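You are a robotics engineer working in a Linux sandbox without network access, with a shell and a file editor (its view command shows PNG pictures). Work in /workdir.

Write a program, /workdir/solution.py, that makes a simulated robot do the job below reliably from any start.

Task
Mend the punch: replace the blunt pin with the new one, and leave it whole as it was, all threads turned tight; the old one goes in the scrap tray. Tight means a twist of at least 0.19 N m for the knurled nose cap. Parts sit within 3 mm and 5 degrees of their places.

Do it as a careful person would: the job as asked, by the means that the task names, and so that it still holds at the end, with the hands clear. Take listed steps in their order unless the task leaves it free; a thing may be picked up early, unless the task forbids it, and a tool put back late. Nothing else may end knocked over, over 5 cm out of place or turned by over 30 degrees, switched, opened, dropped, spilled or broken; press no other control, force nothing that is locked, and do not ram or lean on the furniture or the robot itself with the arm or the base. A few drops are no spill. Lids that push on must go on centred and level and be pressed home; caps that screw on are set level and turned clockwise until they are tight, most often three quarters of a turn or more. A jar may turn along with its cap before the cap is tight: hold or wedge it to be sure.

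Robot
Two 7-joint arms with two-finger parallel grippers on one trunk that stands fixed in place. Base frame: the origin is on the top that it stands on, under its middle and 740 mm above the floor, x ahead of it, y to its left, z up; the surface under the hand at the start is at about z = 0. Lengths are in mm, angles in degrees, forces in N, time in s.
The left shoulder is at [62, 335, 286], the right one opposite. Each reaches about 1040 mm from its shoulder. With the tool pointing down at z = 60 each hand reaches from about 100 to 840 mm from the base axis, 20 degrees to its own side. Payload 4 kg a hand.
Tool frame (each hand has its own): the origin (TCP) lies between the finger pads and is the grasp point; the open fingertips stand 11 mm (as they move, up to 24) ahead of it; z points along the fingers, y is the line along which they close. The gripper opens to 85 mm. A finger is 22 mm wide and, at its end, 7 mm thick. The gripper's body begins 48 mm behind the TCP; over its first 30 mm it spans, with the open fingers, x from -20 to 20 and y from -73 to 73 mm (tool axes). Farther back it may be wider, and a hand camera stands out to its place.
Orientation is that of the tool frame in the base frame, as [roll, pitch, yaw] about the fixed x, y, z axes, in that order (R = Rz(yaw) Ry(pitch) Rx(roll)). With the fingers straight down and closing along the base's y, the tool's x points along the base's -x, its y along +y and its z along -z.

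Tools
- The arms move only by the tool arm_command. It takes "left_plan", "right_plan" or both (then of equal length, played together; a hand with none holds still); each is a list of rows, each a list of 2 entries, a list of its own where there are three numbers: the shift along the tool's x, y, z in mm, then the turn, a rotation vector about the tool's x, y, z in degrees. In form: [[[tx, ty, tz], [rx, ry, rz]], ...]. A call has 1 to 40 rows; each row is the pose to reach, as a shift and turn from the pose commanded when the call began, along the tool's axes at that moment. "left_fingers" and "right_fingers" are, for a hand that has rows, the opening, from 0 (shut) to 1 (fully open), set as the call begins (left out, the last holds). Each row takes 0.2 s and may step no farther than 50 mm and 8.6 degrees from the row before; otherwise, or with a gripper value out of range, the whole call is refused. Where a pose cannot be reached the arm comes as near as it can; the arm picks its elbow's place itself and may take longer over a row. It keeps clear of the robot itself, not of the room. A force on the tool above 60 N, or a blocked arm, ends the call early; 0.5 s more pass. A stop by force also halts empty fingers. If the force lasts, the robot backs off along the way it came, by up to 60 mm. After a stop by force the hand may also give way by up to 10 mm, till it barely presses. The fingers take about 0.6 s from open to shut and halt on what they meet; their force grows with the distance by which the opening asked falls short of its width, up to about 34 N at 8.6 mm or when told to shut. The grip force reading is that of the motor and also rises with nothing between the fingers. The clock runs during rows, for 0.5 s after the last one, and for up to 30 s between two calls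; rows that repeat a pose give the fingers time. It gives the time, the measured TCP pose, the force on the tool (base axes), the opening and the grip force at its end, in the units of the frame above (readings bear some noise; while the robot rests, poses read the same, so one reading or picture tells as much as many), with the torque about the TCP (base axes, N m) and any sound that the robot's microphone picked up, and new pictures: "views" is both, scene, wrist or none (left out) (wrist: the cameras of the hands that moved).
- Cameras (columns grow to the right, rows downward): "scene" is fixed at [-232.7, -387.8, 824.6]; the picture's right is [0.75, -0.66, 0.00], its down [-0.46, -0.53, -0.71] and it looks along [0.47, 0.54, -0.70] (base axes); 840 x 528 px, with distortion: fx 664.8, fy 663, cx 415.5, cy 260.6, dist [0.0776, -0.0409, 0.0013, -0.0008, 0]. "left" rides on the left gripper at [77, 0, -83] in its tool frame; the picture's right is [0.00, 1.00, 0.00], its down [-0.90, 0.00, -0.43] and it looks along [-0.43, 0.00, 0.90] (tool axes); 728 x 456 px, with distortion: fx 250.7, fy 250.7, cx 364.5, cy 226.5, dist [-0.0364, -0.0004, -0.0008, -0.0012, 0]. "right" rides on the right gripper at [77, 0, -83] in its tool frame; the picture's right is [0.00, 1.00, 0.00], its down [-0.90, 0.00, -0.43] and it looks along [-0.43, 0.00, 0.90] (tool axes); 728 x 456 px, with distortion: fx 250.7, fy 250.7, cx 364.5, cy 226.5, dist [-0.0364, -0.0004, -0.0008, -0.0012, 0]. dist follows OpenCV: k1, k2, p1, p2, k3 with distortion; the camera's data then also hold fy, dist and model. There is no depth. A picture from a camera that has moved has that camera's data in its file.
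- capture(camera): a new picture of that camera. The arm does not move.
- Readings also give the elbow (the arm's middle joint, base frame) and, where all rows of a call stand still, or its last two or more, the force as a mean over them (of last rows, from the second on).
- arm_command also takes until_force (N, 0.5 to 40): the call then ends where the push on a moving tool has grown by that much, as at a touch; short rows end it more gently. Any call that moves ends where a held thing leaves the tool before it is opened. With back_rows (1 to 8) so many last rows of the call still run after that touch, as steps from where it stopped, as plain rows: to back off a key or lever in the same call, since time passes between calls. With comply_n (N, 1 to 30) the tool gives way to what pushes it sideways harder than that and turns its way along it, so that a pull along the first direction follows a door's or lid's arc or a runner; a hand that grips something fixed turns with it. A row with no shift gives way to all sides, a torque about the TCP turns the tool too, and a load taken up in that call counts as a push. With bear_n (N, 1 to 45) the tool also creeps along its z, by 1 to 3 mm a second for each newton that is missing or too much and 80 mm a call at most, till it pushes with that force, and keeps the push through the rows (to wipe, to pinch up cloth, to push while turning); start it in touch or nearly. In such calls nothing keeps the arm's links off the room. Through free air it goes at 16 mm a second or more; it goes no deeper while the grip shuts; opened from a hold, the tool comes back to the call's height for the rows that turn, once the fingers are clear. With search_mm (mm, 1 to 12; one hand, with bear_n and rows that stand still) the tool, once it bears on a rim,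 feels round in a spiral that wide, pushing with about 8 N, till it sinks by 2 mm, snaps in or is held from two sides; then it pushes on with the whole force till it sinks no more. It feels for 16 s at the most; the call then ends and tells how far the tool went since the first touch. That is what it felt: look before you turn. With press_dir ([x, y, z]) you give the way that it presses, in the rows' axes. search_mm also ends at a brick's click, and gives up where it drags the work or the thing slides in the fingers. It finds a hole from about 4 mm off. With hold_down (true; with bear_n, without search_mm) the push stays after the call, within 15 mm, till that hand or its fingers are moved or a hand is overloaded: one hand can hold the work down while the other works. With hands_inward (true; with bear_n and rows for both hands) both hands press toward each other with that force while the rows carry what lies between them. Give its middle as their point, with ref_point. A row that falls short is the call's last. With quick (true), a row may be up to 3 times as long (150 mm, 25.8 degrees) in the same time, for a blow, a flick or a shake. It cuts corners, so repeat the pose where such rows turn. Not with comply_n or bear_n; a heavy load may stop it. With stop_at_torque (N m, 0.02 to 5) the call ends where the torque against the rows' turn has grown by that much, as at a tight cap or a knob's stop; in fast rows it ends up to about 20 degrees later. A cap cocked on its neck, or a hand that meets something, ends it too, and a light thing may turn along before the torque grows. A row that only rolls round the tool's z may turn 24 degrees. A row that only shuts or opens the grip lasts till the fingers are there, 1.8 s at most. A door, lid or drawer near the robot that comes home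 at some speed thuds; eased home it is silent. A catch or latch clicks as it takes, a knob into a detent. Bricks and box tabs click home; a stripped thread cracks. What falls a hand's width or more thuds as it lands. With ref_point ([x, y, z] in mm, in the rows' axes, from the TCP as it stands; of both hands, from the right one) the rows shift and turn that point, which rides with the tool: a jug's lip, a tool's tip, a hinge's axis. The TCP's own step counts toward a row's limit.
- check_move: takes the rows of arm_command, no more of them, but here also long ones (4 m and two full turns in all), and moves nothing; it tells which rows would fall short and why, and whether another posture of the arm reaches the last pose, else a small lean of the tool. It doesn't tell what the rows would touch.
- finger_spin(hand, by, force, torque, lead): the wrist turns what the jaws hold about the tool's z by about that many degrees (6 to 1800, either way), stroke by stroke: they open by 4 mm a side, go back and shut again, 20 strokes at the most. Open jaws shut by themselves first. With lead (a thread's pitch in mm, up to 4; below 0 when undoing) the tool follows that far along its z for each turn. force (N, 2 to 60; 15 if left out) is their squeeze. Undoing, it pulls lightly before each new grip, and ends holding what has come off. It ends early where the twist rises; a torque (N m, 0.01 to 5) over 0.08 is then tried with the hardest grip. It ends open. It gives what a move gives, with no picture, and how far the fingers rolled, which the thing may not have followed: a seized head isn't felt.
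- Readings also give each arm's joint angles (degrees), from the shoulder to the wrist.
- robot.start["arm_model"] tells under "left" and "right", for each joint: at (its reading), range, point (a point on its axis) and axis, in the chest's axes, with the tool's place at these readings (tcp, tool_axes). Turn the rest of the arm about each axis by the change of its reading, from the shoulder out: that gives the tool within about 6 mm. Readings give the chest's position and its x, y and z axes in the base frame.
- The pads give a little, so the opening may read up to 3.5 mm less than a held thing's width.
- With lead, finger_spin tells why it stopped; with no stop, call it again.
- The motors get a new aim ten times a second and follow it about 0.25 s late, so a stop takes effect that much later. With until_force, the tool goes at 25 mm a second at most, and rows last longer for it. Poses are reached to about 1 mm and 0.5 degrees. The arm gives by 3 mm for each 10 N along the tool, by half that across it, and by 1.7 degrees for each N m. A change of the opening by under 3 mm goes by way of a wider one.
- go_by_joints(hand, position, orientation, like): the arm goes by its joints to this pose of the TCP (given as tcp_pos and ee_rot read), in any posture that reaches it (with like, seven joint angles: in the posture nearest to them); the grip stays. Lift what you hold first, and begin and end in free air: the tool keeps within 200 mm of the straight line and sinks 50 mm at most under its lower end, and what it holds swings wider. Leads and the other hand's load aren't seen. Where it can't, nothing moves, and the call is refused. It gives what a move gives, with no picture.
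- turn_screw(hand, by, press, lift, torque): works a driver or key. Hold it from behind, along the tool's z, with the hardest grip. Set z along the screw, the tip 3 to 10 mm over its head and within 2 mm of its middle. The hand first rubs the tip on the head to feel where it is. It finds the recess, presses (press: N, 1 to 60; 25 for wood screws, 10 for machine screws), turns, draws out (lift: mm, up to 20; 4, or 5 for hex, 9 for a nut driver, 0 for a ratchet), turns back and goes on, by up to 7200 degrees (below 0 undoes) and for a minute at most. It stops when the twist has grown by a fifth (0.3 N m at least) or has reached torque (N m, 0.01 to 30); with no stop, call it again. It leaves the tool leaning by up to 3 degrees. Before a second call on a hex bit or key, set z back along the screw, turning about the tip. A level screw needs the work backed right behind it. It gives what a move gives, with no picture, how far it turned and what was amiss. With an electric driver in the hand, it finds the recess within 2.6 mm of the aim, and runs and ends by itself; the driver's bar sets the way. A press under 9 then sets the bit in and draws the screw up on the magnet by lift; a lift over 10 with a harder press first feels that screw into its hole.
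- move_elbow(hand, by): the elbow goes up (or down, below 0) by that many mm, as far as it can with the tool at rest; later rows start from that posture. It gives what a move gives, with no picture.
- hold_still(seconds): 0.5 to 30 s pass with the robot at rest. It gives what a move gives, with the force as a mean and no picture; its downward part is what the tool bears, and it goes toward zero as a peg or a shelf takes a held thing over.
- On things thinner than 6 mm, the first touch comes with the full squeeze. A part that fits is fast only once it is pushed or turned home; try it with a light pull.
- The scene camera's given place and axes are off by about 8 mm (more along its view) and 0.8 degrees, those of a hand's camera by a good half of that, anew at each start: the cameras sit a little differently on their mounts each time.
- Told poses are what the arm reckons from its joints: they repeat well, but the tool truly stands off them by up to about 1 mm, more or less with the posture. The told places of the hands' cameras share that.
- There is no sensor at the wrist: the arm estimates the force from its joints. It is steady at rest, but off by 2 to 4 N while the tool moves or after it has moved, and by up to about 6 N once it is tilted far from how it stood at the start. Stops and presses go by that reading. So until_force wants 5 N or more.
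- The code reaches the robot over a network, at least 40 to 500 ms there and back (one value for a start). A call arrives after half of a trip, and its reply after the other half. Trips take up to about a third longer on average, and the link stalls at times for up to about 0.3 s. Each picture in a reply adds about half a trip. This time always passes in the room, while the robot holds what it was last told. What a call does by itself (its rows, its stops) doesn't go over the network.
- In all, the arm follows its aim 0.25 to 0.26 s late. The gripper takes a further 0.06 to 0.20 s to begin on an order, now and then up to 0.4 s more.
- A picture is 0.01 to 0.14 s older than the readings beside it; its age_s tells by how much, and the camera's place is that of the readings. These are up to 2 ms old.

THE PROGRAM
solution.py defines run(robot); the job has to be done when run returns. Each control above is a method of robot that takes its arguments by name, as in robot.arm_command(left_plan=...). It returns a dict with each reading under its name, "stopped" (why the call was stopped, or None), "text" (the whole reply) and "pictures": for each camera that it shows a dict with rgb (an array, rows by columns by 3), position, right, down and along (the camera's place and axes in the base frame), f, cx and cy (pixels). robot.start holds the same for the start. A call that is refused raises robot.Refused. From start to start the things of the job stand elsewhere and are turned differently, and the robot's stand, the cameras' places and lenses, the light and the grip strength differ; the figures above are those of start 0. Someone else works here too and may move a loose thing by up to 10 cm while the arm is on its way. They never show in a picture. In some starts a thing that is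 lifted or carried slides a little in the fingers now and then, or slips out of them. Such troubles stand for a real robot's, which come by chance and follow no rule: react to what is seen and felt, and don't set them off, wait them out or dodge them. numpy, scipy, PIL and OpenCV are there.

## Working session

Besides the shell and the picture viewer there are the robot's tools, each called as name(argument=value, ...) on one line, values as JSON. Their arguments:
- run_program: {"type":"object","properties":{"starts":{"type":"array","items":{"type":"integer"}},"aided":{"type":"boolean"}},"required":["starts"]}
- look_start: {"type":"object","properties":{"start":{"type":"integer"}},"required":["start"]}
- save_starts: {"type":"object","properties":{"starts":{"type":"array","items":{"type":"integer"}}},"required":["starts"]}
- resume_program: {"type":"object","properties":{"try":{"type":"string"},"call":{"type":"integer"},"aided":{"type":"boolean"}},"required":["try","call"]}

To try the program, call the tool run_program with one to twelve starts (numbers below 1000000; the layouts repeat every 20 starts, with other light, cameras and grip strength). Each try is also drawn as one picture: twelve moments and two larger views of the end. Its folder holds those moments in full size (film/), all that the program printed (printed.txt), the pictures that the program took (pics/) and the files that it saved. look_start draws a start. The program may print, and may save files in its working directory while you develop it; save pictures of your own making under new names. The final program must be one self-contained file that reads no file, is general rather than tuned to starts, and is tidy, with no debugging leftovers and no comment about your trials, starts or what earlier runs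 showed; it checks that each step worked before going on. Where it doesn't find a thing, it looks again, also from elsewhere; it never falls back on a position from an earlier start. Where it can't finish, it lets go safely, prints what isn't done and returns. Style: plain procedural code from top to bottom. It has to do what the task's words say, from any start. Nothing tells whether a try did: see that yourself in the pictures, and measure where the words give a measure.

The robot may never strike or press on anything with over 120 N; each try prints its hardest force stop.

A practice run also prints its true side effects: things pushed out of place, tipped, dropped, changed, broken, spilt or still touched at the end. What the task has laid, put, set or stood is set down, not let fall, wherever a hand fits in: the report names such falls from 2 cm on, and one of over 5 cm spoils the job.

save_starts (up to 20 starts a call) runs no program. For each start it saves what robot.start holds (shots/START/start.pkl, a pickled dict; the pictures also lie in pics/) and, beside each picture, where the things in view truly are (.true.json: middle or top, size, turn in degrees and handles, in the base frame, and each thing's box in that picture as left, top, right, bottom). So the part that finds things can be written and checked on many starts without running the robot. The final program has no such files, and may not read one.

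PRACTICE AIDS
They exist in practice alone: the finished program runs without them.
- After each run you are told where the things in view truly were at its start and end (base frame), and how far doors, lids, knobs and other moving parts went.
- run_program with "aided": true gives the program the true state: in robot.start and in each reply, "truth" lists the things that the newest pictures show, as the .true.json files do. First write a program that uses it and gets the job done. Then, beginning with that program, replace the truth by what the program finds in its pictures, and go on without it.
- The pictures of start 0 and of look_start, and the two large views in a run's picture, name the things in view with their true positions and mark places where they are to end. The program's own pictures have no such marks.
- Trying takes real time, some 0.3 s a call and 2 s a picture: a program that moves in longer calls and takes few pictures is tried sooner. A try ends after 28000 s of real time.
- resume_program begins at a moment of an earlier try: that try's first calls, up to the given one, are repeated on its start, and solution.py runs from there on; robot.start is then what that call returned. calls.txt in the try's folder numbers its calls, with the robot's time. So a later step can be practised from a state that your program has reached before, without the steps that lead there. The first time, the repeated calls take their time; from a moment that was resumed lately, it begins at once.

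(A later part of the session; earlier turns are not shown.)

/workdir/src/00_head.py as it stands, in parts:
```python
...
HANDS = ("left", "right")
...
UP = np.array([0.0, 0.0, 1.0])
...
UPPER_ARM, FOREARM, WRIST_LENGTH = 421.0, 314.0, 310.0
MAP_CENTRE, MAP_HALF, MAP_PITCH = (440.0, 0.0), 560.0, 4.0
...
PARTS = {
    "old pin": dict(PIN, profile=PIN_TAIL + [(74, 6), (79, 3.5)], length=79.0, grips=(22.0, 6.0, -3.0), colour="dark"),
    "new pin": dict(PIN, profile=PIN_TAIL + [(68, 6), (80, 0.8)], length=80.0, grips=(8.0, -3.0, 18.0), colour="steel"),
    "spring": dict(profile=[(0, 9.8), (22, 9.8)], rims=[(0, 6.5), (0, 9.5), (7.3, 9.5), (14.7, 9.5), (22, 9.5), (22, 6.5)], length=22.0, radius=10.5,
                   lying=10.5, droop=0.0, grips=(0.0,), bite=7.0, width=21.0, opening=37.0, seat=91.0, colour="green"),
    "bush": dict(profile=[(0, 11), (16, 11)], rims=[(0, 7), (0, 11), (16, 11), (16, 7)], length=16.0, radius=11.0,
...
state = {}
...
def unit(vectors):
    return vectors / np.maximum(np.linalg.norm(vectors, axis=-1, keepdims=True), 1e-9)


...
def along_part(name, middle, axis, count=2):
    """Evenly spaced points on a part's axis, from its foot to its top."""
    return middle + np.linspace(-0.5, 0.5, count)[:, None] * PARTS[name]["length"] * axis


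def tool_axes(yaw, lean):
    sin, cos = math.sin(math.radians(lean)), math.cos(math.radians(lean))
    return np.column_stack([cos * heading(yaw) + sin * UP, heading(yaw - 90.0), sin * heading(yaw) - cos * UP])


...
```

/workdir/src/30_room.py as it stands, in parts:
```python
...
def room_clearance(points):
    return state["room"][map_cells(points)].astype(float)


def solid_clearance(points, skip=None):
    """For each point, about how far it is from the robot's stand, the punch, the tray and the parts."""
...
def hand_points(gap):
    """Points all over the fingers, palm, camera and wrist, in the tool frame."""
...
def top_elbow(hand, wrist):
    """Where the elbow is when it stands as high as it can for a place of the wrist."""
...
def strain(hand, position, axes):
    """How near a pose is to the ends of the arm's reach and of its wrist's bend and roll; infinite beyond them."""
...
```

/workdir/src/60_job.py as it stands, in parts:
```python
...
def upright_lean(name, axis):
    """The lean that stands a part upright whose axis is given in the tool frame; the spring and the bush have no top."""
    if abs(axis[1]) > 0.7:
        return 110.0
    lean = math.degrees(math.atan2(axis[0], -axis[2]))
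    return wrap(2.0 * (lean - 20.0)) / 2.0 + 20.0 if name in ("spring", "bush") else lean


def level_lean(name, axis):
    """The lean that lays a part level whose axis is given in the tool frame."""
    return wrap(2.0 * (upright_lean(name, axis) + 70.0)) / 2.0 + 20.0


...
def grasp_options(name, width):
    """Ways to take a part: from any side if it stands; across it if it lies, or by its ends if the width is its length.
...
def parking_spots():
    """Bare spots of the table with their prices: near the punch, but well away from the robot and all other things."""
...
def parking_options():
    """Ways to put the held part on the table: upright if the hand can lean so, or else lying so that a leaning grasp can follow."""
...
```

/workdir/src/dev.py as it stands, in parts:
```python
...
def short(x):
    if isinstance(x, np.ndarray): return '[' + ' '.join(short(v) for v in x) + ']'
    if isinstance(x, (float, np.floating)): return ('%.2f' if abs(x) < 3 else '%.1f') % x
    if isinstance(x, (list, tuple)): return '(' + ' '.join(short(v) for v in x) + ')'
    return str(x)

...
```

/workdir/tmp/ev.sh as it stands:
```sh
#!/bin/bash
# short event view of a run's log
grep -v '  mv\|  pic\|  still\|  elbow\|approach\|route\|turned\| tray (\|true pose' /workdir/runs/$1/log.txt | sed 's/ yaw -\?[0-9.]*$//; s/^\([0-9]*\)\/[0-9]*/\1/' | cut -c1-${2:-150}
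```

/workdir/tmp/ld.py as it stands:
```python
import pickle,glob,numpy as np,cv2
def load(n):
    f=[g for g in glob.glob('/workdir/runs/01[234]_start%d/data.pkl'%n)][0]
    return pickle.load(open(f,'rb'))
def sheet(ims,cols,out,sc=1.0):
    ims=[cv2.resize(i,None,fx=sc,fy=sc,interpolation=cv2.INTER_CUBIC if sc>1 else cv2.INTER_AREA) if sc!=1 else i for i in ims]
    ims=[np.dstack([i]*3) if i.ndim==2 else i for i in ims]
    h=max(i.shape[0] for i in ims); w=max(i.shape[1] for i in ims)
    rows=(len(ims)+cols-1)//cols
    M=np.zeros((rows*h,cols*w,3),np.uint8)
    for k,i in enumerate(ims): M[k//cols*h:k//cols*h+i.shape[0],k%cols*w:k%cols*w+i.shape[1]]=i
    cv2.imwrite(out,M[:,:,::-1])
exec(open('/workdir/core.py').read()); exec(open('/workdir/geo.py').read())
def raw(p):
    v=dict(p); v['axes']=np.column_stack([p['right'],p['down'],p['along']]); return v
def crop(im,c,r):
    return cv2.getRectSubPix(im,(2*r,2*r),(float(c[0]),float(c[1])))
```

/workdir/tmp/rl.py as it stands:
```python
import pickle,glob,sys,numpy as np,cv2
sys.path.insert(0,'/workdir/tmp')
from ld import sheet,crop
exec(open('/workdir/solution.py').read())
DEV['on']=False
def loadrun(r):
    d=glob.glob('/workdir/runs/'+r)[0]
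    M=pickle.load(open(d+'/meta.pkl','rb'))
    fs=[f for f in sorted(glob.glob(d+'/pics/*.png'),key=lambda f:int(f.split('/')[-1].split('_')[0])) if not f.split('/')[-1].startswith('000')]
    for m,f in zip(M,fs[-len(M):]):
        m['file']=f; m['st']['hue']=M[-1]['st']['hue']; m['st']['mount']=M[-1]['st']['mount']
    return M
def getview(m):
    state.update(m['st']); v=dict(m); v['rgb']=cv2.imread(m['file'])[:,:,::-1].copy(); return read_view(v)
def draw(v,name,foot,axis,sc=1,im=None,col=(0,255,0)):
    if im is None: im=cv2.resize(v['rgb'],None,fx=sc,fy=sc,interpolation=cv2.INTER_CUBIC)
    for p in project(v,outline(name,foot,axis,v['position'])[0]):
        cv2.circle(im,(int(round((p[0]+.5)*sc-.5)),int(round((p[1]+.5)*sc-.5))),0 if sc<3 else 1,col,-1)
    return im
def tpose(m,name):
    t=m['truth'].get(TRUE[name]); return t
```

```bash
cd /workdir; awk -F/ '$1>=359 && $1<=390' runs/023_start59/log.txt | cut -c1-200; echo; awk -F/ '$1>=421 && $1<=465' runs/023_start40/log.txt | cut -c1-200
```

```text
359/17   mv l [420.7 178.7 178.0] [-120 0] e [-0.23 0.63 0.40] F [2.40 0.20 -1.30] Tz 0.21 g 85.0 j [-4 24 -36 107 18 54 80]  
359/17   pic 37
359/18   closer cap (1.38 [431.3 195.9 18.5] [0.79 -0.61 0.00]) TRUE [432.0, 197.0, 19.0] tilt 90 yaw 53.0
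359/18 approach left 190.3 [224.0 233.3 27.9] 344.6 -25.0
363/18   mv l [342.6 200.6 148.1] [-68 -12] e [0.24 -0.37 -0.29] F [0.80 -0.30 0.30] Tz 0.17 g 85.0 j [16 22 -21 116 18 55 20]  
365/18   mv l [264.5 222.2 118.0] [-15 -25] e [0.30 -0.75 -0.98] F [0.60 0.60 -2.70] Tz 0.28 g 85.0 j [15 27 -11 120 1 58 -11]  
367/18   mv l [264.6 221.8 117.5] [-15 -25] e [-0.15 -0.18 0.21] F [1.20 0.70 -1.40] Tz 0.23 g 28.0 j [15 27 -11 120 1 58 -11] {'left_fingers': 0.32941176470588235} 
367/18   pic 38
367/18 confirm new pin 1.08 [222.1 233.9 8.7] [-0.96 0.26 -0.10] shift [-0.60 0.30 0.00] TRUE [222.0, 234.0, 9.0] tilt 95 yaw -129.0
367/18   still new pin 1.07 TRUE [222.0, 234.0, 9.0] tilt 95 yaw -129.0
368/18   mv l [263.9 222.5 117.9] [-15 -25] e [-0.37 -0.36 -0.22] F [1.40 0.70 -1.40] Tz 0.12 g 28.0 j [15 27 -11 120 1 58 -11]  
374/18   mv l [223.4 233.6 27.9] [-15 -25] e [0.22 0.01 -0.17] F [2.20 0.80 -1.20] Tz 0.20 g 28.0 j [17 39 -9 131 2 35 -13] {'until_force': 7.0} 
375/18   mv l [223.4 233.6 27.9] [-15 -25] e [0.02 0.11 -0.27] F [2.60 0.30 -1.20] Tz 0.21 g 11.5 j [17 39 -9 131 2 35 -13] {'left_fingers': 0.0} 
376/18   mv l [223.4 233.6 35.9] [-15 -25] e [0.22 0.01 0.43] F [1.20 -0.80 -1.60] Tz -0.09 g 11.5 j [17 37 -9 131 2 37 -13]  
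378/18   mv l [261.1 223.2 119.9] [-15 -25] e [0.46 -0.31 0.25] F [1.60 -0.10 -2.60] Tz -0.04 g 11.5 j [15 27 -11 120 0 58 -11]  
378/18 STUCK there is no room to set the new pin down
384/19   mv l [261.1 223.2 25.0] [-15 -25] e [-0.54 1.69 5.9] F [1.00 3.1 -2.60] Tz 0.18 g 11.5 j [16 40 -10 124 4 42 -13] {'until_force': 7.0} (stopped in row 24 (left hand): the force on the tool ch
386/19   mv l [260.6 224.9 30.9] [-15 -25] e [0.60 -1.80 0.10] F [0.10 0.40 -2.10] Tz 0.05 g 60.5 j [16 40 -10 124 4 42 -13] {'left_fingers': 0.7058823529411765} 
388/19   mv l [260.6 224.9 300.0] [-15 -25] e [0.90 -0.70 0.90] F [0.50 1.40 -2.10] Tz 0.06 g 60.5 j [12 10 -13 103 -2 92 -9]  
388/19 ===== fit the spring
388/19 approach left 6.0 [342.8 48.7 27.8] -15.0 0.00
390/19   mv l [342.8 48.7 114.9] [-15 -1] e [-1.42 -1.98 0.67] F [1.90 1.70 -0.30] Tz 0.25 g 60.5 j [35 28 -14 111 9 42 -38]  

421/22   mv l [202.8 66.4 156.3] [-90 -15] e [-0.68 0.85 -0.07] F [0.50 0.70 -0.20] Tz -0.07 g 27.6 j [65 21 -3 114 8 59 17]  
421/22   pic 48
421/22 on punch new pin 0.63 -0.50 TRUE [203.0, 80.0, 97.0] tilt 0 yaw -88.0
421/22 ===== fit the spring
421/22 approach left 185.8 [378.2 190.1 27.3] 300.7 0.00
422/22   mv l [202.8 66.4 177.6] [-90 -15] e [-0.48 0.45 0.32] F [0.40 0.40 -0.50] Tz -0.05 g 27.6 j [64 19 -4 112 7 63 18]  
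424/22   mv l [378.2 190.1 177.6] [-59 0] e [-0.35 0.60 -0.18] F [0.10 1.60 0.00] Tz -0.12 g 27.6 j [31 15 10 116 -3 50 39]  
425/22   mv l [378.2 190.1 114.9] [-59 0] e [-0.25 0.40 -0.23] F [0.20 1.80 -0.10] Tz -0.12 g 27.6 j [32 22 10 121 -6 37 42]  
427/22   mv l [378.1 190.3 114.8] [-59 0] e [-0.32 0.30 -0.01] F [0.60 1.70 -0.40] Tz -0.20 g 36.9 j [32 22 10 121 -6 37 42] {'left_fingers': 0.43529411764705883} 
427/22   pic 49
427/22 confirm spring 1.06 [378.2 189.8 10.5] [-0.50 0.87 0.00] shift [0.00 -0.30 0.00] TRUE [379.0, 190.0, 10.0] tilt 90 yaw -149.0
427/22   still cap 1.48 TRUE [333.0, 85.0, 19.0] tilt 90 yaw 120.0
427/22   still bush 1.17 TRUE [271.0, 42.0, 11.0] tilt 90 yaw -86.0
427/22   still spring 1.05 TRUE [379.0, 190.0, 10.0] tilt 90 yaw -149.0
428/22   mv l [378.2 189.8 114.8] [-60 0] e [0.05 -0.60 -0.01] F [0.30 2.30 -0.20] Tz -0.10 g 36.9 j [32 22 10 121 -6 37 43]  
433/22   mv l [378.2 189.8 27.3] [-60 0] e [-0.55 0.60 -0.60] F [-0.80 1.30 0.40] Tz -0.03 g 36.9 j [28 35 6 125 -9 21 46] {'until_force': 7.0} 
433/22   pic 50
433/22 confirm spring 1.01 [377.5 189.9 10.5] [-0.51 0.86 0.00] shift [-0.75 0.07 0.00] TRUE [379.0, 190.0, 10.0] tilt 90 yaw -149.0
435/22   mv l [378.2 189.8 27.3] [-60 0] e [-0.35 0.40 -0.10] F [-0.50 1.00 0.70] Tz -0.07 g 20.0 j [28 35 6 125 -9 20 46] {'left_fingers': 0.0} 
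436/22   mv l [378.2 189.8 35.3] [-60 0] e [-0.45 0.20 -0.30] F [0.00 0.60 -0.50] Tz -0.16 g 20.0 j [28 33 6 125 -9 22 45]  
438/22   mv l [378.2 189.8 118.0] [-60 0] e [-0.25 0.30 0.26] F [0.00 0.20 0.00] Tz -0.11 g 20.0 j [30 22 9 121 -5 38 42]  
438/22 STUCK there is no room to set the spring down
444/23   mv l [378.2 189.8 25.0] [-60 0] e [-0.65 1.00 2.10] F [0.80 0.50 1.70] Tz -0.22 g 20.0 j [28 35 6 125 -9 20 46] {'until_force': 7.0} (stopped in row 24 (left hand): the force on the tool chan
446/23   mv l [377.6 190.8 27.1] [-60 0] e [0.30 -0.60 0.10] F [0.80 0.70 1.00] Tz -0.22 g 59.6 j [28 35 6 125 -9 20 46] {'left_fingers': 0.7058823529411765} 
448/23   mv l [377.6 190.8 300.0] [-60 0] e [0.40 0.00 0.60] F [0.40 0.90 -0.60] Tz -0.38 g 59.6 j [32 6 9 101 -1 73 38]  
448/23 ===== fit the bush
448/23 approach left 167.1 [269.9 41.9 29.3] 2.88 0.00
450/23   mv l [269.9 41.9 114.8] [3 0] e [0.07 -0.55 -0.04] F [0.50 0.70 -0.40] Tz -0.21 g 59.6 j [62 23 11 120 -7 38 -50]  
452/23   mv l [270.0 41.7 114.8] [3 0] e [-0.06 -0.17 0.18] F [0.50 0.60 -0.10] Tz -0.20 g 37.6 j [62 23 11 120 -7 38 -50] {'left_fingers': 0.4470588235294118} 
452/23   pic 51
452/23 confirm bush 1.07 [270.5 41.6 11.0] [-1.00 -0.05 0.00] shift [0.60 -0.30 0.00] TRUE [271.0, 42.0, 11.0] tilt 90 yaw -86.0
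452/23   still cap 1.19 TRUE [333.0, 85.0, 19.0] tilt 90 yaw 120.0
452/23   still bush 1.04 TRUE [271.0, 42.0, 11.0] tilt 90 yaw -86.0
453/23   mv l [270.5 41.6 114.8] [3 0] e [0.97 -0.45 0.08] F [0.60 0.40 -0.20] Tz -0.10 g 37.6 j [62 23 11 119 -7 38 -50]  
458/23   mv l [270.5 41.6 29.3] [3 0] e [-0.33 -0.15 0.13] F [-0.50 0.60 1.20] Tz -0.12 g 37.6 j [59 35 7 124 -10 22 -47] {'until_force': 7.0} 
458/23   pic 52
458/23 confirm bush 1.13 [270.9 41.3 11.0] [-1.00 -0.07 0.00] shift [0.38 -0.38 0.00] TRUE [271.0, 42.0, 11.0] tilt 90 yaw -86.0
460/23   mv l [270.5 41.6 29.3] [3 0] e [-0.13 -0.25 0.53] F [-0.20 0.50 1.90] Tz -0.08 g 21.2 j [59 35 7 124 -10 22 -47] {'left_fingers': 0.0} 
461/23   mv l [270.5 41.6 37.3] [3 0] e [0.37 -0.35 0.73] F [-0.60 0.50 -0.90] Tz -0.11 g 21.2 j [59 34 7 123 -10 24 -47]  
463/23   mv l [270.5 41.6 121.4] [3 0] e [-0.03 -0.45 0.20] F [0.40 0.70 -0.40] Tz -0.28 g 21.2 j [62 22 11 119 -6 39 -50]  
463/23 STUCK there is no room to set the bush down
```

```bash
cd /workdir; cat > tmp/t10.py <<'EOF'
exec(open('/workdir/tmp/rl.py').read())
def setup(run,k,hand):
    M=loadrun(run); R=np.load('/workdir/runs/'+run+'/room.npz'); m=M[k]
    state.update(pickle.loads(pickle.dumps(m['st']))); state.update(room=R['room'],bare=R['bare'].copy(),failed=[],hand=hand,main=hand)
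    state['aim']={h:m['tool'] for h in HANDS}
    state['reply']={hand+'_tcp_pos':m['tool'][0],hand+'_ee_rot':Rotation.from_matrix(m['tool'][1]).as_euler('xyz',degrees=True),hand+'_finger_gap':m['gap']}
    return M
def why(hand,position,yaw,lean,way,gap,skip):
    poses=[(position+p*way,tool_axes(yaw,lean)) for p in (0,.3,.6,1)]
    local=hand_points(round(gap)); pts=np.concatenate([p+local@a.T for p,a in poses]); behind=np.tile(local[:,2]<-30,4)
    wr=[p-WRIST_LENGTH*a[:,2] for p,a in poses]; fa=np.concatenate([np.linspace(w,top_elbow(hand,w),6) for w in wr])
    r,s=room_clearance(pts),solid_clearance(pts,skip)
    return short(('strain',float(strain(hand,position,tool_axes(yaw,lean))),'room',r.min(),pts[r.argmin()],'solid',s.min(),pts[s.argmin()],'low',pts[behind,2].min(),'fore',room_clearance(fa).min()-60))
if __name__=='__main__':
    M=setup('023_start40',49,'left')
    print(short(list(state['poses'].items())),short(state['punch']),short(state['tray']))
    for o in sorted(grasp_options('spring',21.),key=lambda o:o[0])[:12]:
        print(short(o[:5]),why(*o[1:],37.,'spring'))
EOF
python tmp/t10.py
```

```text
((cap ([332.4 84.9 18.5] [0.86 0.51 0.00])) (bush ([269.9 41.9 11.0] [-1.00 -0.05 0.00])) (spring ([378.2 190.1 10.5] [-0.51 0.86 0.00])) (old pin ([226.3 -179.0 12.7] [0.06 -0.99 -0.10])) (new pin ([202.4 80.0 97.0] [0.00 0.00 1.00]))) ([202.4 80.0 0.00] 90.0) ([228.0 -179.0 0.00] 93.0)
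(41.0 left [368.3 206.9 24.2] 300.7 55.0) (strain inf room 0.00 [299.5 322.5 50.0] solid 43.9 [358.3 171.8 20.0] low 24.2 fore 59.1)
(45.0 left [370.3 203.5 26.1] 300.7 45.0) (strain inf room 0.00 [294.8 295.2 64.3] solid 41.0 [359.7 169.4 17.7] low 39.8 fore 99.0)
(46.4 left [388.2 173.3 24.2] 120.7 55.0) (strain 13.5 room 0.00 [439.2 145.2 36.1] solid -0.90 [356.9 95.6 35.3] low 24.2 fore -60.0)
(49.0 left [384.3 180.0 27.3] 300.7 -35.0) (strain 0.00 room 0.00 [443.8 79.8 99.5] solid 13.8 [356.4 126.1 39.9] low 34.3 fore -56.0)
(50.4 left [386.2 176.7 26.1] 120.7 45.0) (strain 13.4 room 0.00 [445.2 156.6 46.6] solid 9.6 [353.5 101.3 45.9] low 39.8 fore -60.0)
(53.0 left [382.4 183.2 27.7] 300.7 -25.0) (strain 0.00 room 0.00 [449.4 70.4 105.6] solid 20.7 [351.0 135.2 37.0] low 54.5 fore -28.0)
(54.4 left [372.2 200.2 27.3] 120.7 -35.0) (strain inf room 0.00 [301.6 319.0 46.9] solid 39.1 [360.8 167.6 14.8] low 34.3 fore 130.1)
(58.4 left [374.1 197.0 27.7] 120.7 -25.0) (strain inf room 0.00 [296.7 297.9 57.1] solid 38.2 [361.4 166.6 11.6] low 54.5 fore 108.0)
(101.0 right [388.2 173.3 24.2] 120.7 55.0) (strain 0.00 room 0.00 [439.2 145.2 36.1] solid -0.90 [356.9 95.6 35.3] low 24.2 fore -60.0)
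(101.0 right [368.3 206.9 24.2] 300.7 55.0) (strain inf room 0.00 [299.5 322.5 50.0] solid 43.9 [358.3 171.8 20.0] low 24.2 fore 59.1)
(105.0 right [386.2 176.7 26.1] 120.7 45.0) (strain 0.00 room 0.00 [445.2 156.6 46.6] solid 9.6 [353.5 101.3 45.9] low 39.8 fore -60.0)
(105.0 right [370.3 203.5 26.1] 300.7 45.0) (strain inf room 0.00 [294.8 295.2 64.3] solid 41.0 [359.7 169.4 17.7] low 39.8 fore 99.0)
```

```bash
cd /workdir; cat > tmp/t11.py <<'EOF'
exec(open('/workdir/tmp/t10.py').read().split("if __name__")[0])
def showroom(out):
    room=state['room'].astype(float)
    h=(room<=0).sum(2)*4.0
    im=cv2.applyColorMap(np.clip(h*255/300,0,255).astype(np.uint8),cv2.COLORMAP_JET); im[h<=4]=(255*state['bare'][h<=4,None]).astype(np.uint8)
    im=cv2.resize(im,None,fx=3,fy=3,interpolation=cv2.INTER_NEAREST)
    def px(p): return (int((p[1]-MAP_CENTRE[1]+MAP_HALF)/4*3),int((p[0]-MAP_CENTRE[0]+MAP_HALF)/4*3))
    for n,p in state['poses'].items():
        e=along_part(n,*p); cv2.line(im,px(e[0]),px(e[1]),(0,0,255),5)
    cv2.circle(im,px(state['punch'][0]),10,(255,0,0),2); cv2.circle(im,px(state['tray'][0]),30,(0,200,255),2)
    cv2.imwrite(out,im[::-1,::-1])
if __name__=='__main__':
    M=setup('023_start40',49,'left'); showroom('/workdir/tmp/room40.png')
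    M=setup('023_start59',38,'left'); showroom('/workdir/tmp/room59.png')
    a=np.hstack([cv2.imread('/workdir/tmp/room40.png'),cv2.imread('/workdir/tmp/room59.png')]); cv2.imwrite('/workdir/tmp/o.png',a)
EOF
python tmp/t11.py
```

```text
(no output)
```

View /workdir/tmp/o.png

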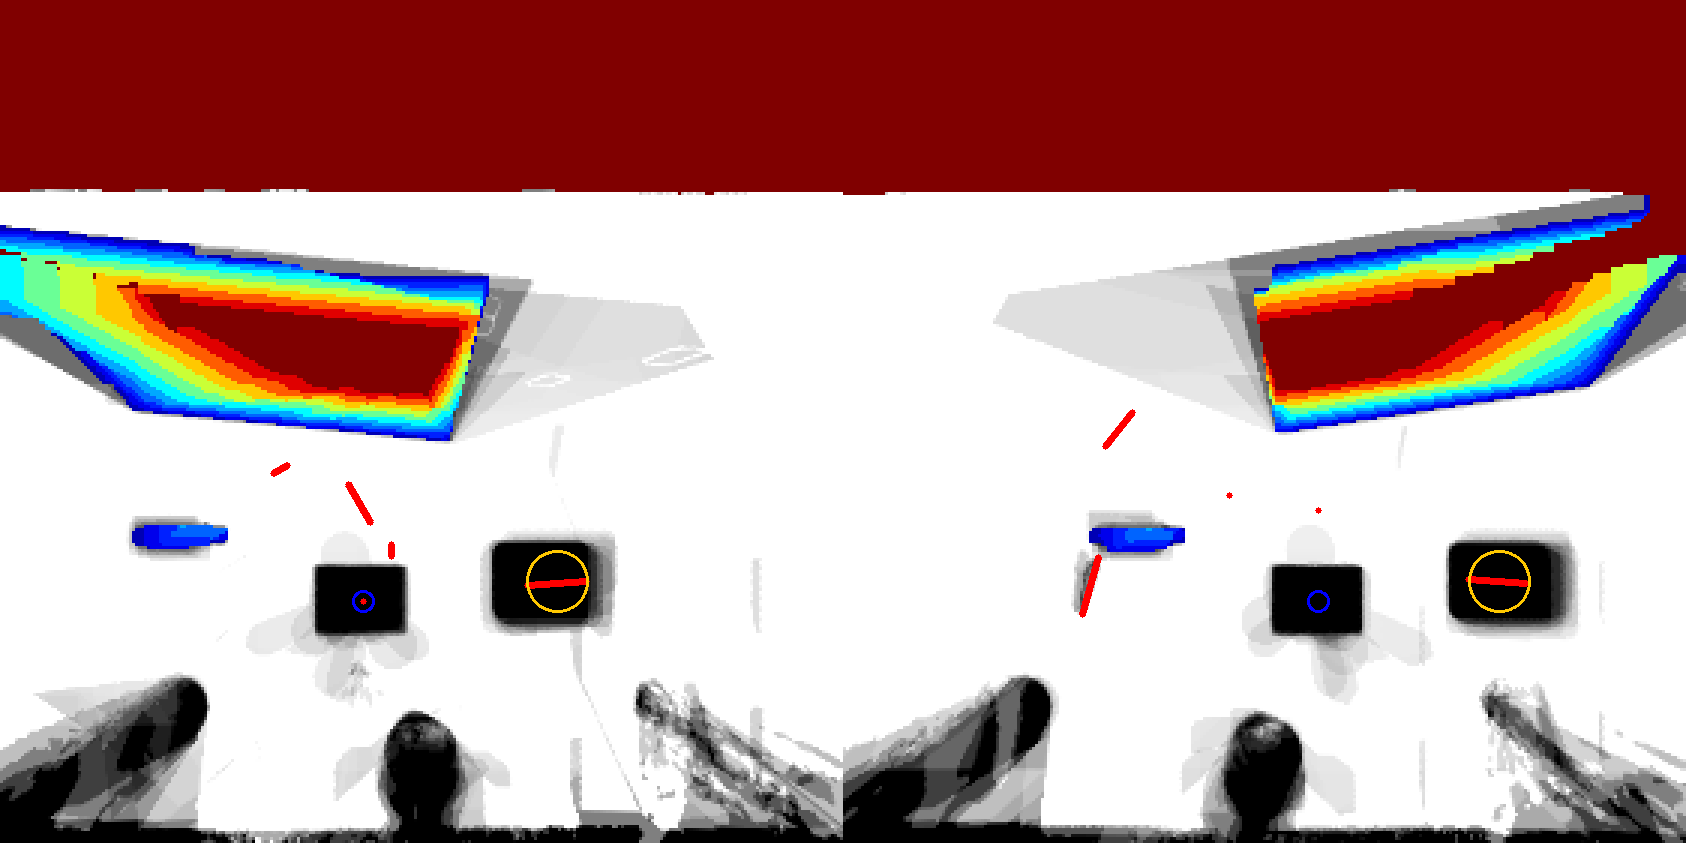

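View /workdir/runs/023_start40/film.png

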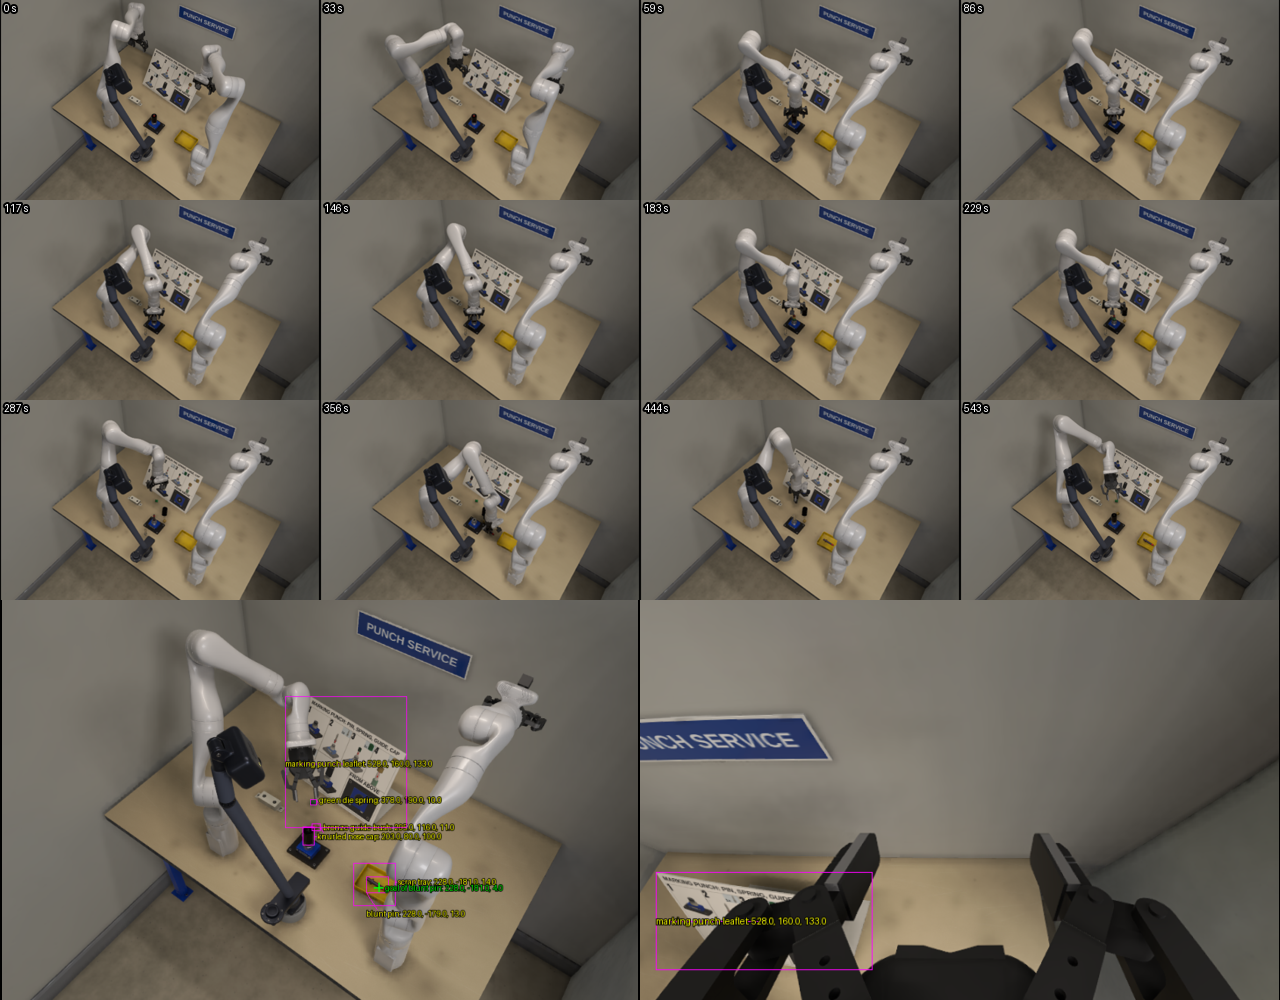

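```bash
cd /workdir; cat > tmp/t12.py <<'EOF'
exec(open('/workdir/tmp/t10.py').read().split("if __name__")[0])
def hold(name,position,yaw,lean,width):
    axes=tool_axes(yaw,lean); middle,axis=state['poses'].pop(name)
    axis = unit(axes.T @ axis * ([1.0, 0.0, 1.0] if width == PARTS[name]["width"] else [0.0, 1.0, 0.0]))
    if (tool_axes(0.0, upright_lean(name, axis)) @ axis)[2] < -0.5: axis=-axis
    state['held'],state['width']=(name, axes.T @ (middle - position) * [1.0, 0.0, 1.0], axis), width
    state['aim'][state['hand']]=(position+90*UP,axes)
if __name__=='__main__':
  for run,k,name,pos,yaw,lean in (('023_start40',50,'spring',[378.2,189.8,27.3],-60,0),('023_start59',38,'new pin',[223.4,233.6,27.9],-15,-25),('023_start40',52,'bush',[270.5,41.6,29.3],3,0)):
    setup(run,k,'left'); hold(name,np.array(pos),yaw,lean,PARTS[name]['width'])
    print(name,short(state['held']),upright_lean(name,state['held'][2]),level_lean(name,state['held'][2]),len(list(parking_spots())))
    t0=time.time(); O=parking_options(); print(len(O),time.time()-t0)
    for o in O[:10]: print(short(o[:5]),why(*o[1:],state['width']+16,None))
EOF
python tmp/t12.py
```

```text
spring (spring [0.02 -0.00 16.8] [1.00 0.00 -0.00]) 90.0 0.0 367
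10 0.12377667427062988
(27.0 left [202.4 220.0 26.6] -45.0 0.00) (strain inf room 30.4 [263.7 253.0 87.1] solid 33.7 [179.4 170.1 45.7] low 65.0 fore 184.0)
(27.0 left [202.4 220.0 26.6] 0.00 0.00) (strain inf room 43.0 [288.4 220.0 106.6] solid 33.7 [183.4 168.5 45.7] low 65.0 fore 184.0)
(31.0 left [182.4 220.0 26.6] -45.0 0.00) (strain inf room 43.9 [234.2 262.4 87.1] solid 33.7 [159.4 170.1 45.7] low 65.0 fore 188.8)
(32.0 left [202.4 240.0 26.6] -45.0 0.00) (strain inf room 21.6 [263.7 273.0 74.6] solid 50.2 [179.4 190.1 55.3] low 65.0 fore 176.0)
(32.4 left [222.4 220.0 26.6] 0.00 0.00) (strain inf room 32.0 [242.4 286.6 74.6] solid 33.7 [203.4 168.5 45.7] low 65.0 fore 173.6)
(34.0 left [222.4 220.0 26.6] -45.0 0.00) (strain inf room 14.4 [274.2 262.4 74.6] solid 33.7 [199.4 170.1 45.7] low 65.0 fore 173.6)
(34.0 left [182.4 240.0 26.6] -45.0 0.00) (strain inf room 34.4 [243.7 273.0 74.6] solid 38.3 [130.1 266.9 151.6] low 65.0 fore 176.0)
(34.0 left [202.4 200.0 26.6] 0.00 0.00) (strain inf room 45.6 [288.4 215.0 106.6] solid 27.5 [213.4 167.5 35.0] low 65.0 fore 191.0)
(34.2 left [222.4 200.0 26.6] -45.0 0.00) (strain inf room 25.6 [274.2 242.4 87.1] solid 29.3 [207.2 169.2 35.0] low 65.0 fore 172.0)
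(34.3 left [222.4 200.0 26.6] 0.00 0.00) (strain inf room 35.2 [242.4 266.6 74.6] solid 27.5 [233.4 167.5 35.0] low 65.0 fore 172.0)
new pin (new pin [7.5 0.00 17.7] [-0.86 -0.00 0.51]) -120.50011568346302 -30.500115683463022 367
10 0.11986851692199707
(27.0 left [200.8 71.6 29.5] -225.0 -30.5) (strain inf room 37.6 [241.7 122.6 81.1] solid 11.9 [76.5 266.6 314.4] low 46.7 fore 153.5)
(27.0 left [200.1 69.8 29.5] -180.0 -30.5) (strain inf room 63.2 [218.9 91.8 19.2] solid -3.9 [58.7 22.8 104.1] low 46.7 fore 191.0)
(30.5 left [200.1 89.8 29.5] -180.0 -30.5) (strain inf room 55.9 [218.9 111.8 19.2] solid 15.8 [85.1 42.8 119.7] low 46.7 fore 187.1)
(30.9 left [180.8 71.6 29.5] -225.0 -30.5) (strain inf room 52.7 [221.7 122.6 81.1] solid 10.6 [56.5 266.6 314.4] low 46.7 fore 171.0)
(30.9 left [180.1 69.8 29.5] -180.0 -30.5) (strain 30.1 room 81.5 [198.9 91.8 19.2] solid -3.9 [38.7 22.8 104.1] low 46.7 fore 204.5)
(31.2 left [204.4 71.6 29.5] -315.0 -30.5) (strain 12.0 room 0.00 [285.5 152.7 54.8] solid 43.7 [232.7 33.4 55.1] low 46.7 fore 151.0)
(31.3 left [200.8 91.6 29.5] -225.0 -30.5) (strain inf room 34.4 [239.0 119.9 55.1] solid -7.5 [76.5 286.6 314.4] low 46.7 fore 157.5)
(32.8 left [224.4 71.6 29.5] -315.0 -30.5) (strain 8.2 room 0.00 [295.7 143.0 62.9] solid 38.8 [299.8 55.0 60.8] low 46.7 fore 151.0)
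(33.2 left [220.8 71.6 29.5] -225.0 -30.5) (strain inf room 24.0 [261.7 122.6 81.1] solid 18.6 [96.5 266.6 314.4] low 46.7 fore 151.0)
(33.9 left [180.8 91.6 29.5] -225.0 -30.5) (strain inf room 50.0 [221.7 142.6 81.1] solid -9.3 [56.5 286.6 314.4] low 46.7 fore 171.0)
bush (bush [0.03 -0.00 18.3] [1.00 0.00 -0.00]) 90.0 0.0 368
10 0.1330118179321289
(27.0 left [202.4 220.0 29.3] -45.0 0.00) (strain inf room 30.4 [263.8 253.1 89.8] solid 36.5 [179.0 169.8 48.5] low 67.7 fore 188.0)
(27.0 left [202.4 220.0 29.3] 0.00 0.00) (strain inf room 43.0 [288.4 220.0 109.3] solid 36.5 [183.4 168.0 48.5] low 67.7 fore 188.0)
(31.0 left [182.4 220.0 29.3] -45.0 0.00) (strain inf room 43.9 [234.4 262.5 89.8] solid 36.5 [159.0 169.8 48.5] low 67.7 fore 193.6)
(32.0 left [202.4 240.0 29.3] -45.0 0.00) (strain inf room 21.6 [263.8 273.1 77.3] solid 49.8 [179.0 189.8 58.1] low 67.7 fore 176.0)
(32.4 left [222.4 220.0 29.3] 0.00 0.00) (strain inf room 32.0 [242.4 286.8 77.3] solid 36.5 [203.4 168.0 48.5] low 67.7 fore 173.6)
(34.0 left [222.4 220.0 29.3] -45.0 0.00) (strain inf room 14.4 [274.4 262.5 77.3] solid 36.5 [199.0 169.8 48.5] low 67.7 fore 173.6)
(34.0 left [182.4 240.0 29.3] -45.0 0.00) (strain inf room 34.4 [243.8 273.1 77.3] solid 38.3 [130.1 266.9 154.3] low 67.7 fore 180.0)
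(34.0 left [202.4 200.0 29.3] 0.00 0.00) (strain inf room 45.6 [288.4 215.0 109.3] solid 27.0 [213.4 167.0 37.8] low 67.7 fore 192.0)
(34.2 left [222.4 200.0 29.3] -45.0 0.00) (strain inf room 25.6 [274.4 242.5 89.8] solid 28.9 [206.8 168.9 37.8] low 67.7 fore 172.0)
(34.3 left [222.4 200.0 29.3] 0.00 0.00) (strain inf room 35.2 [242.4 266.8 77.3] solid 27.0 [233.4 167.0 37.8] low 67.7 fore 172.0)
```

```bash
cd /workdir; bash tmp/ev.sh 023_start46 190 | head -60; grep -n "STUCK" runs/023_start46/log.txt; cat > tmp/t13.py <<'EOF'
exec(open('/workdir/tmp/t11.py').read().split("if __name__=='__main__':\n    M=setup('023_start40',49,'left'); showroom")[0])
M=loadrun('023_start46')
for i,m in enumerate(M): print(i,m['clock'],m['hand'],list(m['st']['poses']),m['st']['held'] and m['st']['held'][0])
EOF
python tmp/t13.py | tail -32
```

```text
0 ===== find the punch, the tray and the new pin
69 calibrate left 6 ([9.2 -6.8 -2.88 -0.22 0.18 -0.46] [202.5 80.4 0.00] 90.1) TRUE [203.0, 80.0, 94.0] tilt 0
69 SEARCH new pin [202.5 80.4 0.00] (0 1 2 3 4 10 11 12 13 14 15) ((155.0 12.0 40.0) 0 -156.0)
69 first sight ((1.15 [154.5 12.1 40.0] [0.00 0.00 1.00]) (0.51 [283.2 -158.6 8.7] [-0.00 -1.00 -0.10])) TRUE [155.0, 12.0, 40.0] tilt 0
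69 ===== take the cap off
172 confirm cap 1.19 [322.7 80.4 29.0] [0.00 0.00 1.00] shift [0.00 1.30 0.00] TRUE [322.0, 79.0, 29.0] tilt 0
172 ===== take the bush off
201 confirm bush 1.34 [360.9 -39.6 8.0] [0.00 0.00 1.00] shift [-0.70 0.70 0.00] TRUE [361.0, -40.0, 8.0] tilt 0
201 ===== take the spring off
218 INJECTED drop spring [309.5 160.5 144.0]
218 DROPPED spring [309.5 160.5 144.0]
231 SEARCH spring [309.5 160.5 0.00] (20 21 22) ((403.0 222.0 11.0) 0 -84.0)
231 sighting spring (1.18 [402.4 222.3 11.0] [0.00 0.00 1.00]) TRUE [403.0, 222.0, 11.0] tilt 0
252   closer spring (1.20 [402.8 222.0 11.0] [0.00 0.00 1.00]) TRUE [403.0, 222.0, 11.0] tilt 0
252 ===== scrap the old pin
270 INJECTED drop old pin [213.2 -73.8 137.5]
270 DROPPED old pin [213.2 -73.8 137.5]
284 SEARCH old pin [213.2 -73.8 0.00] (26 27 28) ((308.0 49.0 9.0) 95 19.0)
284 sighting old pin (0.95 [307.6 49.3 8.7] [-0.37 0.92 -0.10]) TRUE [308.0, 49.0, 9.0] tilt 95
305   closer old pin (1.00 [307.5 49.0 8.7] [-0.36 0.93 -0.10]) TRUE [308.0, 49.0, 9.0] tilt 95
305 STUCK the old pin can't be reached
309 ===== fit the new pin
313 confirm new pin 1.01 [154.2 12.4 40.0] [0.00 0.00 1.00] shift [-0.30 0.30 0.00] TRUE [155.0, 12.0, 40.0] tilt 0
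318 confirm new pin 0.88 [153.8 12.4 40.0] [0.00 0.00 1.00] shift [-0.38 0.00 0.00] TRUE [155.0, 12.0, 40.0] tilt 0
330 fit new pin [0.28 -0.57 0.30]
332 on punch new pin 0.48 -1.50 TRUE [203.0, 80.0, 97.0] tilt 0
332 ===== fit the spring
338 confirm spring 1.20 [401.6 221.1 11.0] [0.00 0.00 1.00] shift [-1.20 -0.90 0.00] TRUE [403.0, 222.0, 11.0] tilt 0
344 confirm spring 1.12 [400.8 220.3 11.0] [0.00 0.00 1.00] shift [-0.75 -0.75 0.00] TRUE [403.0, 222.0, 11.0] tilt 0
360 fit spring [-0.51 -1.57 0.10]
363 on punch spring 0.75 -3.0 TRUE [204.0, 81.0, 91.0] tilt 0
363 ===== fit the bush
368 confirm bush 1.20 [360.3 -39.6 8.0] [0.00 0.00 1.00] shift [-0.60 0.00 0.00] TRUE [361.0, -40.0, 8.0] tilt 0
374 confirm bush 1.19 [359.9 -39.9 8.0] [0.00 0.00 1.00] shift [-0.38 -0.30 0.00] TRUE [361.0, -40.0, 8.0] tilt 0
389 fit bush [0.14 -0.81 0.40]
391 on punch bush 0.74 -3.0 TRUE [203.0, 80.0, 110.0] tilt 0
391 ===== fit the cap
397 confirm cap 1.00 [320.3 78.9 29.0] [0.00 0.00 1.00] shift [-2.40 -1.50 0.00] TRUE [322.0, 79.0, 29.0] tilt 0
402 confirm cap 0.99 [319.9 78.9 29.0] [0.00 0.00 1.00] shift [-0.38 0.00 0.00] TRUE [322.0, 79.0, 29.0] tilt 0
410 INJECTED drop cap [202.9 79.2 183.4]
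410 DROPPED cap [202.9 79.2 183.4]
427 SEARCH cap [202.9 79.2 0.00] (46 47 48) ((241.0 165.0 29.0) 180 13.0)
427 on punch cap -0.20 -3.0 TRUE [241.0, 165.0, 29.0] tilt 180
427 sighting cap (1.24 [240.8 165.7 29.0] [0.00 0.00 -1.00]) TRUE [241.0, 165.0, 29.0] tilt 180
446   closer cap (1.23 [240.6 165.1 29.0] [0.00 0.00 -1.00]) TRUE [241.0, 165.0, 29.0] tilt 180
452 confirm cap 1.17 [240.3 164.8 29.0] [0.00 0.00 -1.00] shift [-0.30 -0.30 0.00] TRUE [241.0, 165.0, 29.0] tilt 180
459 confirm cap 0.85 [239.2 164.8 29.0] [0.00 0.00 -1.00] shift [-1.12 0.00 0.00] TRUE [241.0, 165.0, 29.0] tilt 180
491 confirm cap 1.24 [317.6 180.7 18.5] [-0.01 -1.00 0.00] shift [-5.3 0.40 0.00] TRUE [318.0, 181.0, 19.0] tilt 90
496 confirm cap 1.42 [317.3 181.6 18.5] [0.01 -1.00 0.00] shift [-0.30 0.90 0.00] TRUE [318.0, 181.0, 19.0] tilt 90
504 confirm cap 1.06 [317.6 182.4 18.5] [0.01 -1.00 0.00] shift [0.38 0.75 0.00] TRUE [318.0, 181.0, 19.0] tilt 90
525 fit cap [1.33 0.07 -2.06]
527 on punch cap 1.02 -1.50 TRUE [203.0, 80.0, 100.0] tilt 0
208:305/17 STUCK the old pin can't be reached
28 283.9 left ['new pin', 'cap', 'bush', 'spring'] None
29 296.9 left ['new pin', 'cap', 'bush', 'spring'] None
30 301.3 left ['new pin', 'cap', 'bush', 'spring'] None
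31 304.8 left ['new pin', 'cap', 'bush', 'spring'] None
32 313.0 left ['new pin', 'cap', 'bush', 'spring', 'old pin'] None
33 317.5 left ['new pin', 'cap', 'bush', 'spring', 'old pin'] None
34 323.6 left ['cap', 'bush', 'spring', 'old pin'] new pin
35 332.1 left ['cap', 'bush', 'spring', 'old pin', 'new pin'] None
36 338.5 left ['cap', 'bush', 'spring', 'old pin', 'new pin'] None
37 344.4 left ['cap', 'bush', 'spring', 'old pin', 'new pin'] None
38 351.6 left ['cap', 'bush', 'old pin', 'new pin'] spring
39 362.6 left ['cap', 'bush', 'old pin', 'new pin', 'spring'] None
40 367.8 left ['cap', 'bush', 'old pin', 'new pin', 'spring'] None
41 373.9 left ['cap', 'bush', 'old pin', 'new pin', 'spring'] None
42 382.0 left ['cap', 'old pin', 'new pin', 'spring'] bush
43 391.3 left ['cap', 'old pin', 'new pin', 'spring', 'bush'] None
44 397.3 left ['cap', 'old pin', 'new pin', 'spring', 'bush'] None
45 402.4 left ['cap', 'old pin', 'new pin', 'spring', 'bush'] None
46 418.2 left ['old pin', 'new pin', 'spring', 'bush'] None
47 423.1 left ['old pin', 'new pin', 'spring', 'bush'] None
48 427.2 left ['old pin', 'new pin', 'spring', 'bush'] None
49 437.0 left ['old pin', 'new pin', 'spring', 'bush'] None
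50 441.5 left ['old pin', 'new pin', 'spring', 'bush'] None
51 445.6 left ['old pin', 'new pin', 'spring', 'bush'] None
52 452.4 left ['old pin', 'new pin', 'spring', 'bush', 'cap'] None
53 459.1 left ['old pin', 'new pin', 'spring', 'bush', 'cap'] None
54 479.4 left ['old pin', 'new pin', 'spring', 'bush'] cap
55 491.2 left ['old pin', 'new pin', 'spring', 'bush', 'cap'] None
56 496.4 left ['old pin', 'new pin', 'spring', 'bush', 'cap'] None
57 504.3 left ['old pin', 'new pin', 'spring', 'bush', 'cap'] None
58 515.6 left ['old pin', 'new pin', 'spring', 'bush'] cap
59 527.1 left ['old pin', 'new pin', 'spring', 'bush', 'cap'] None
```

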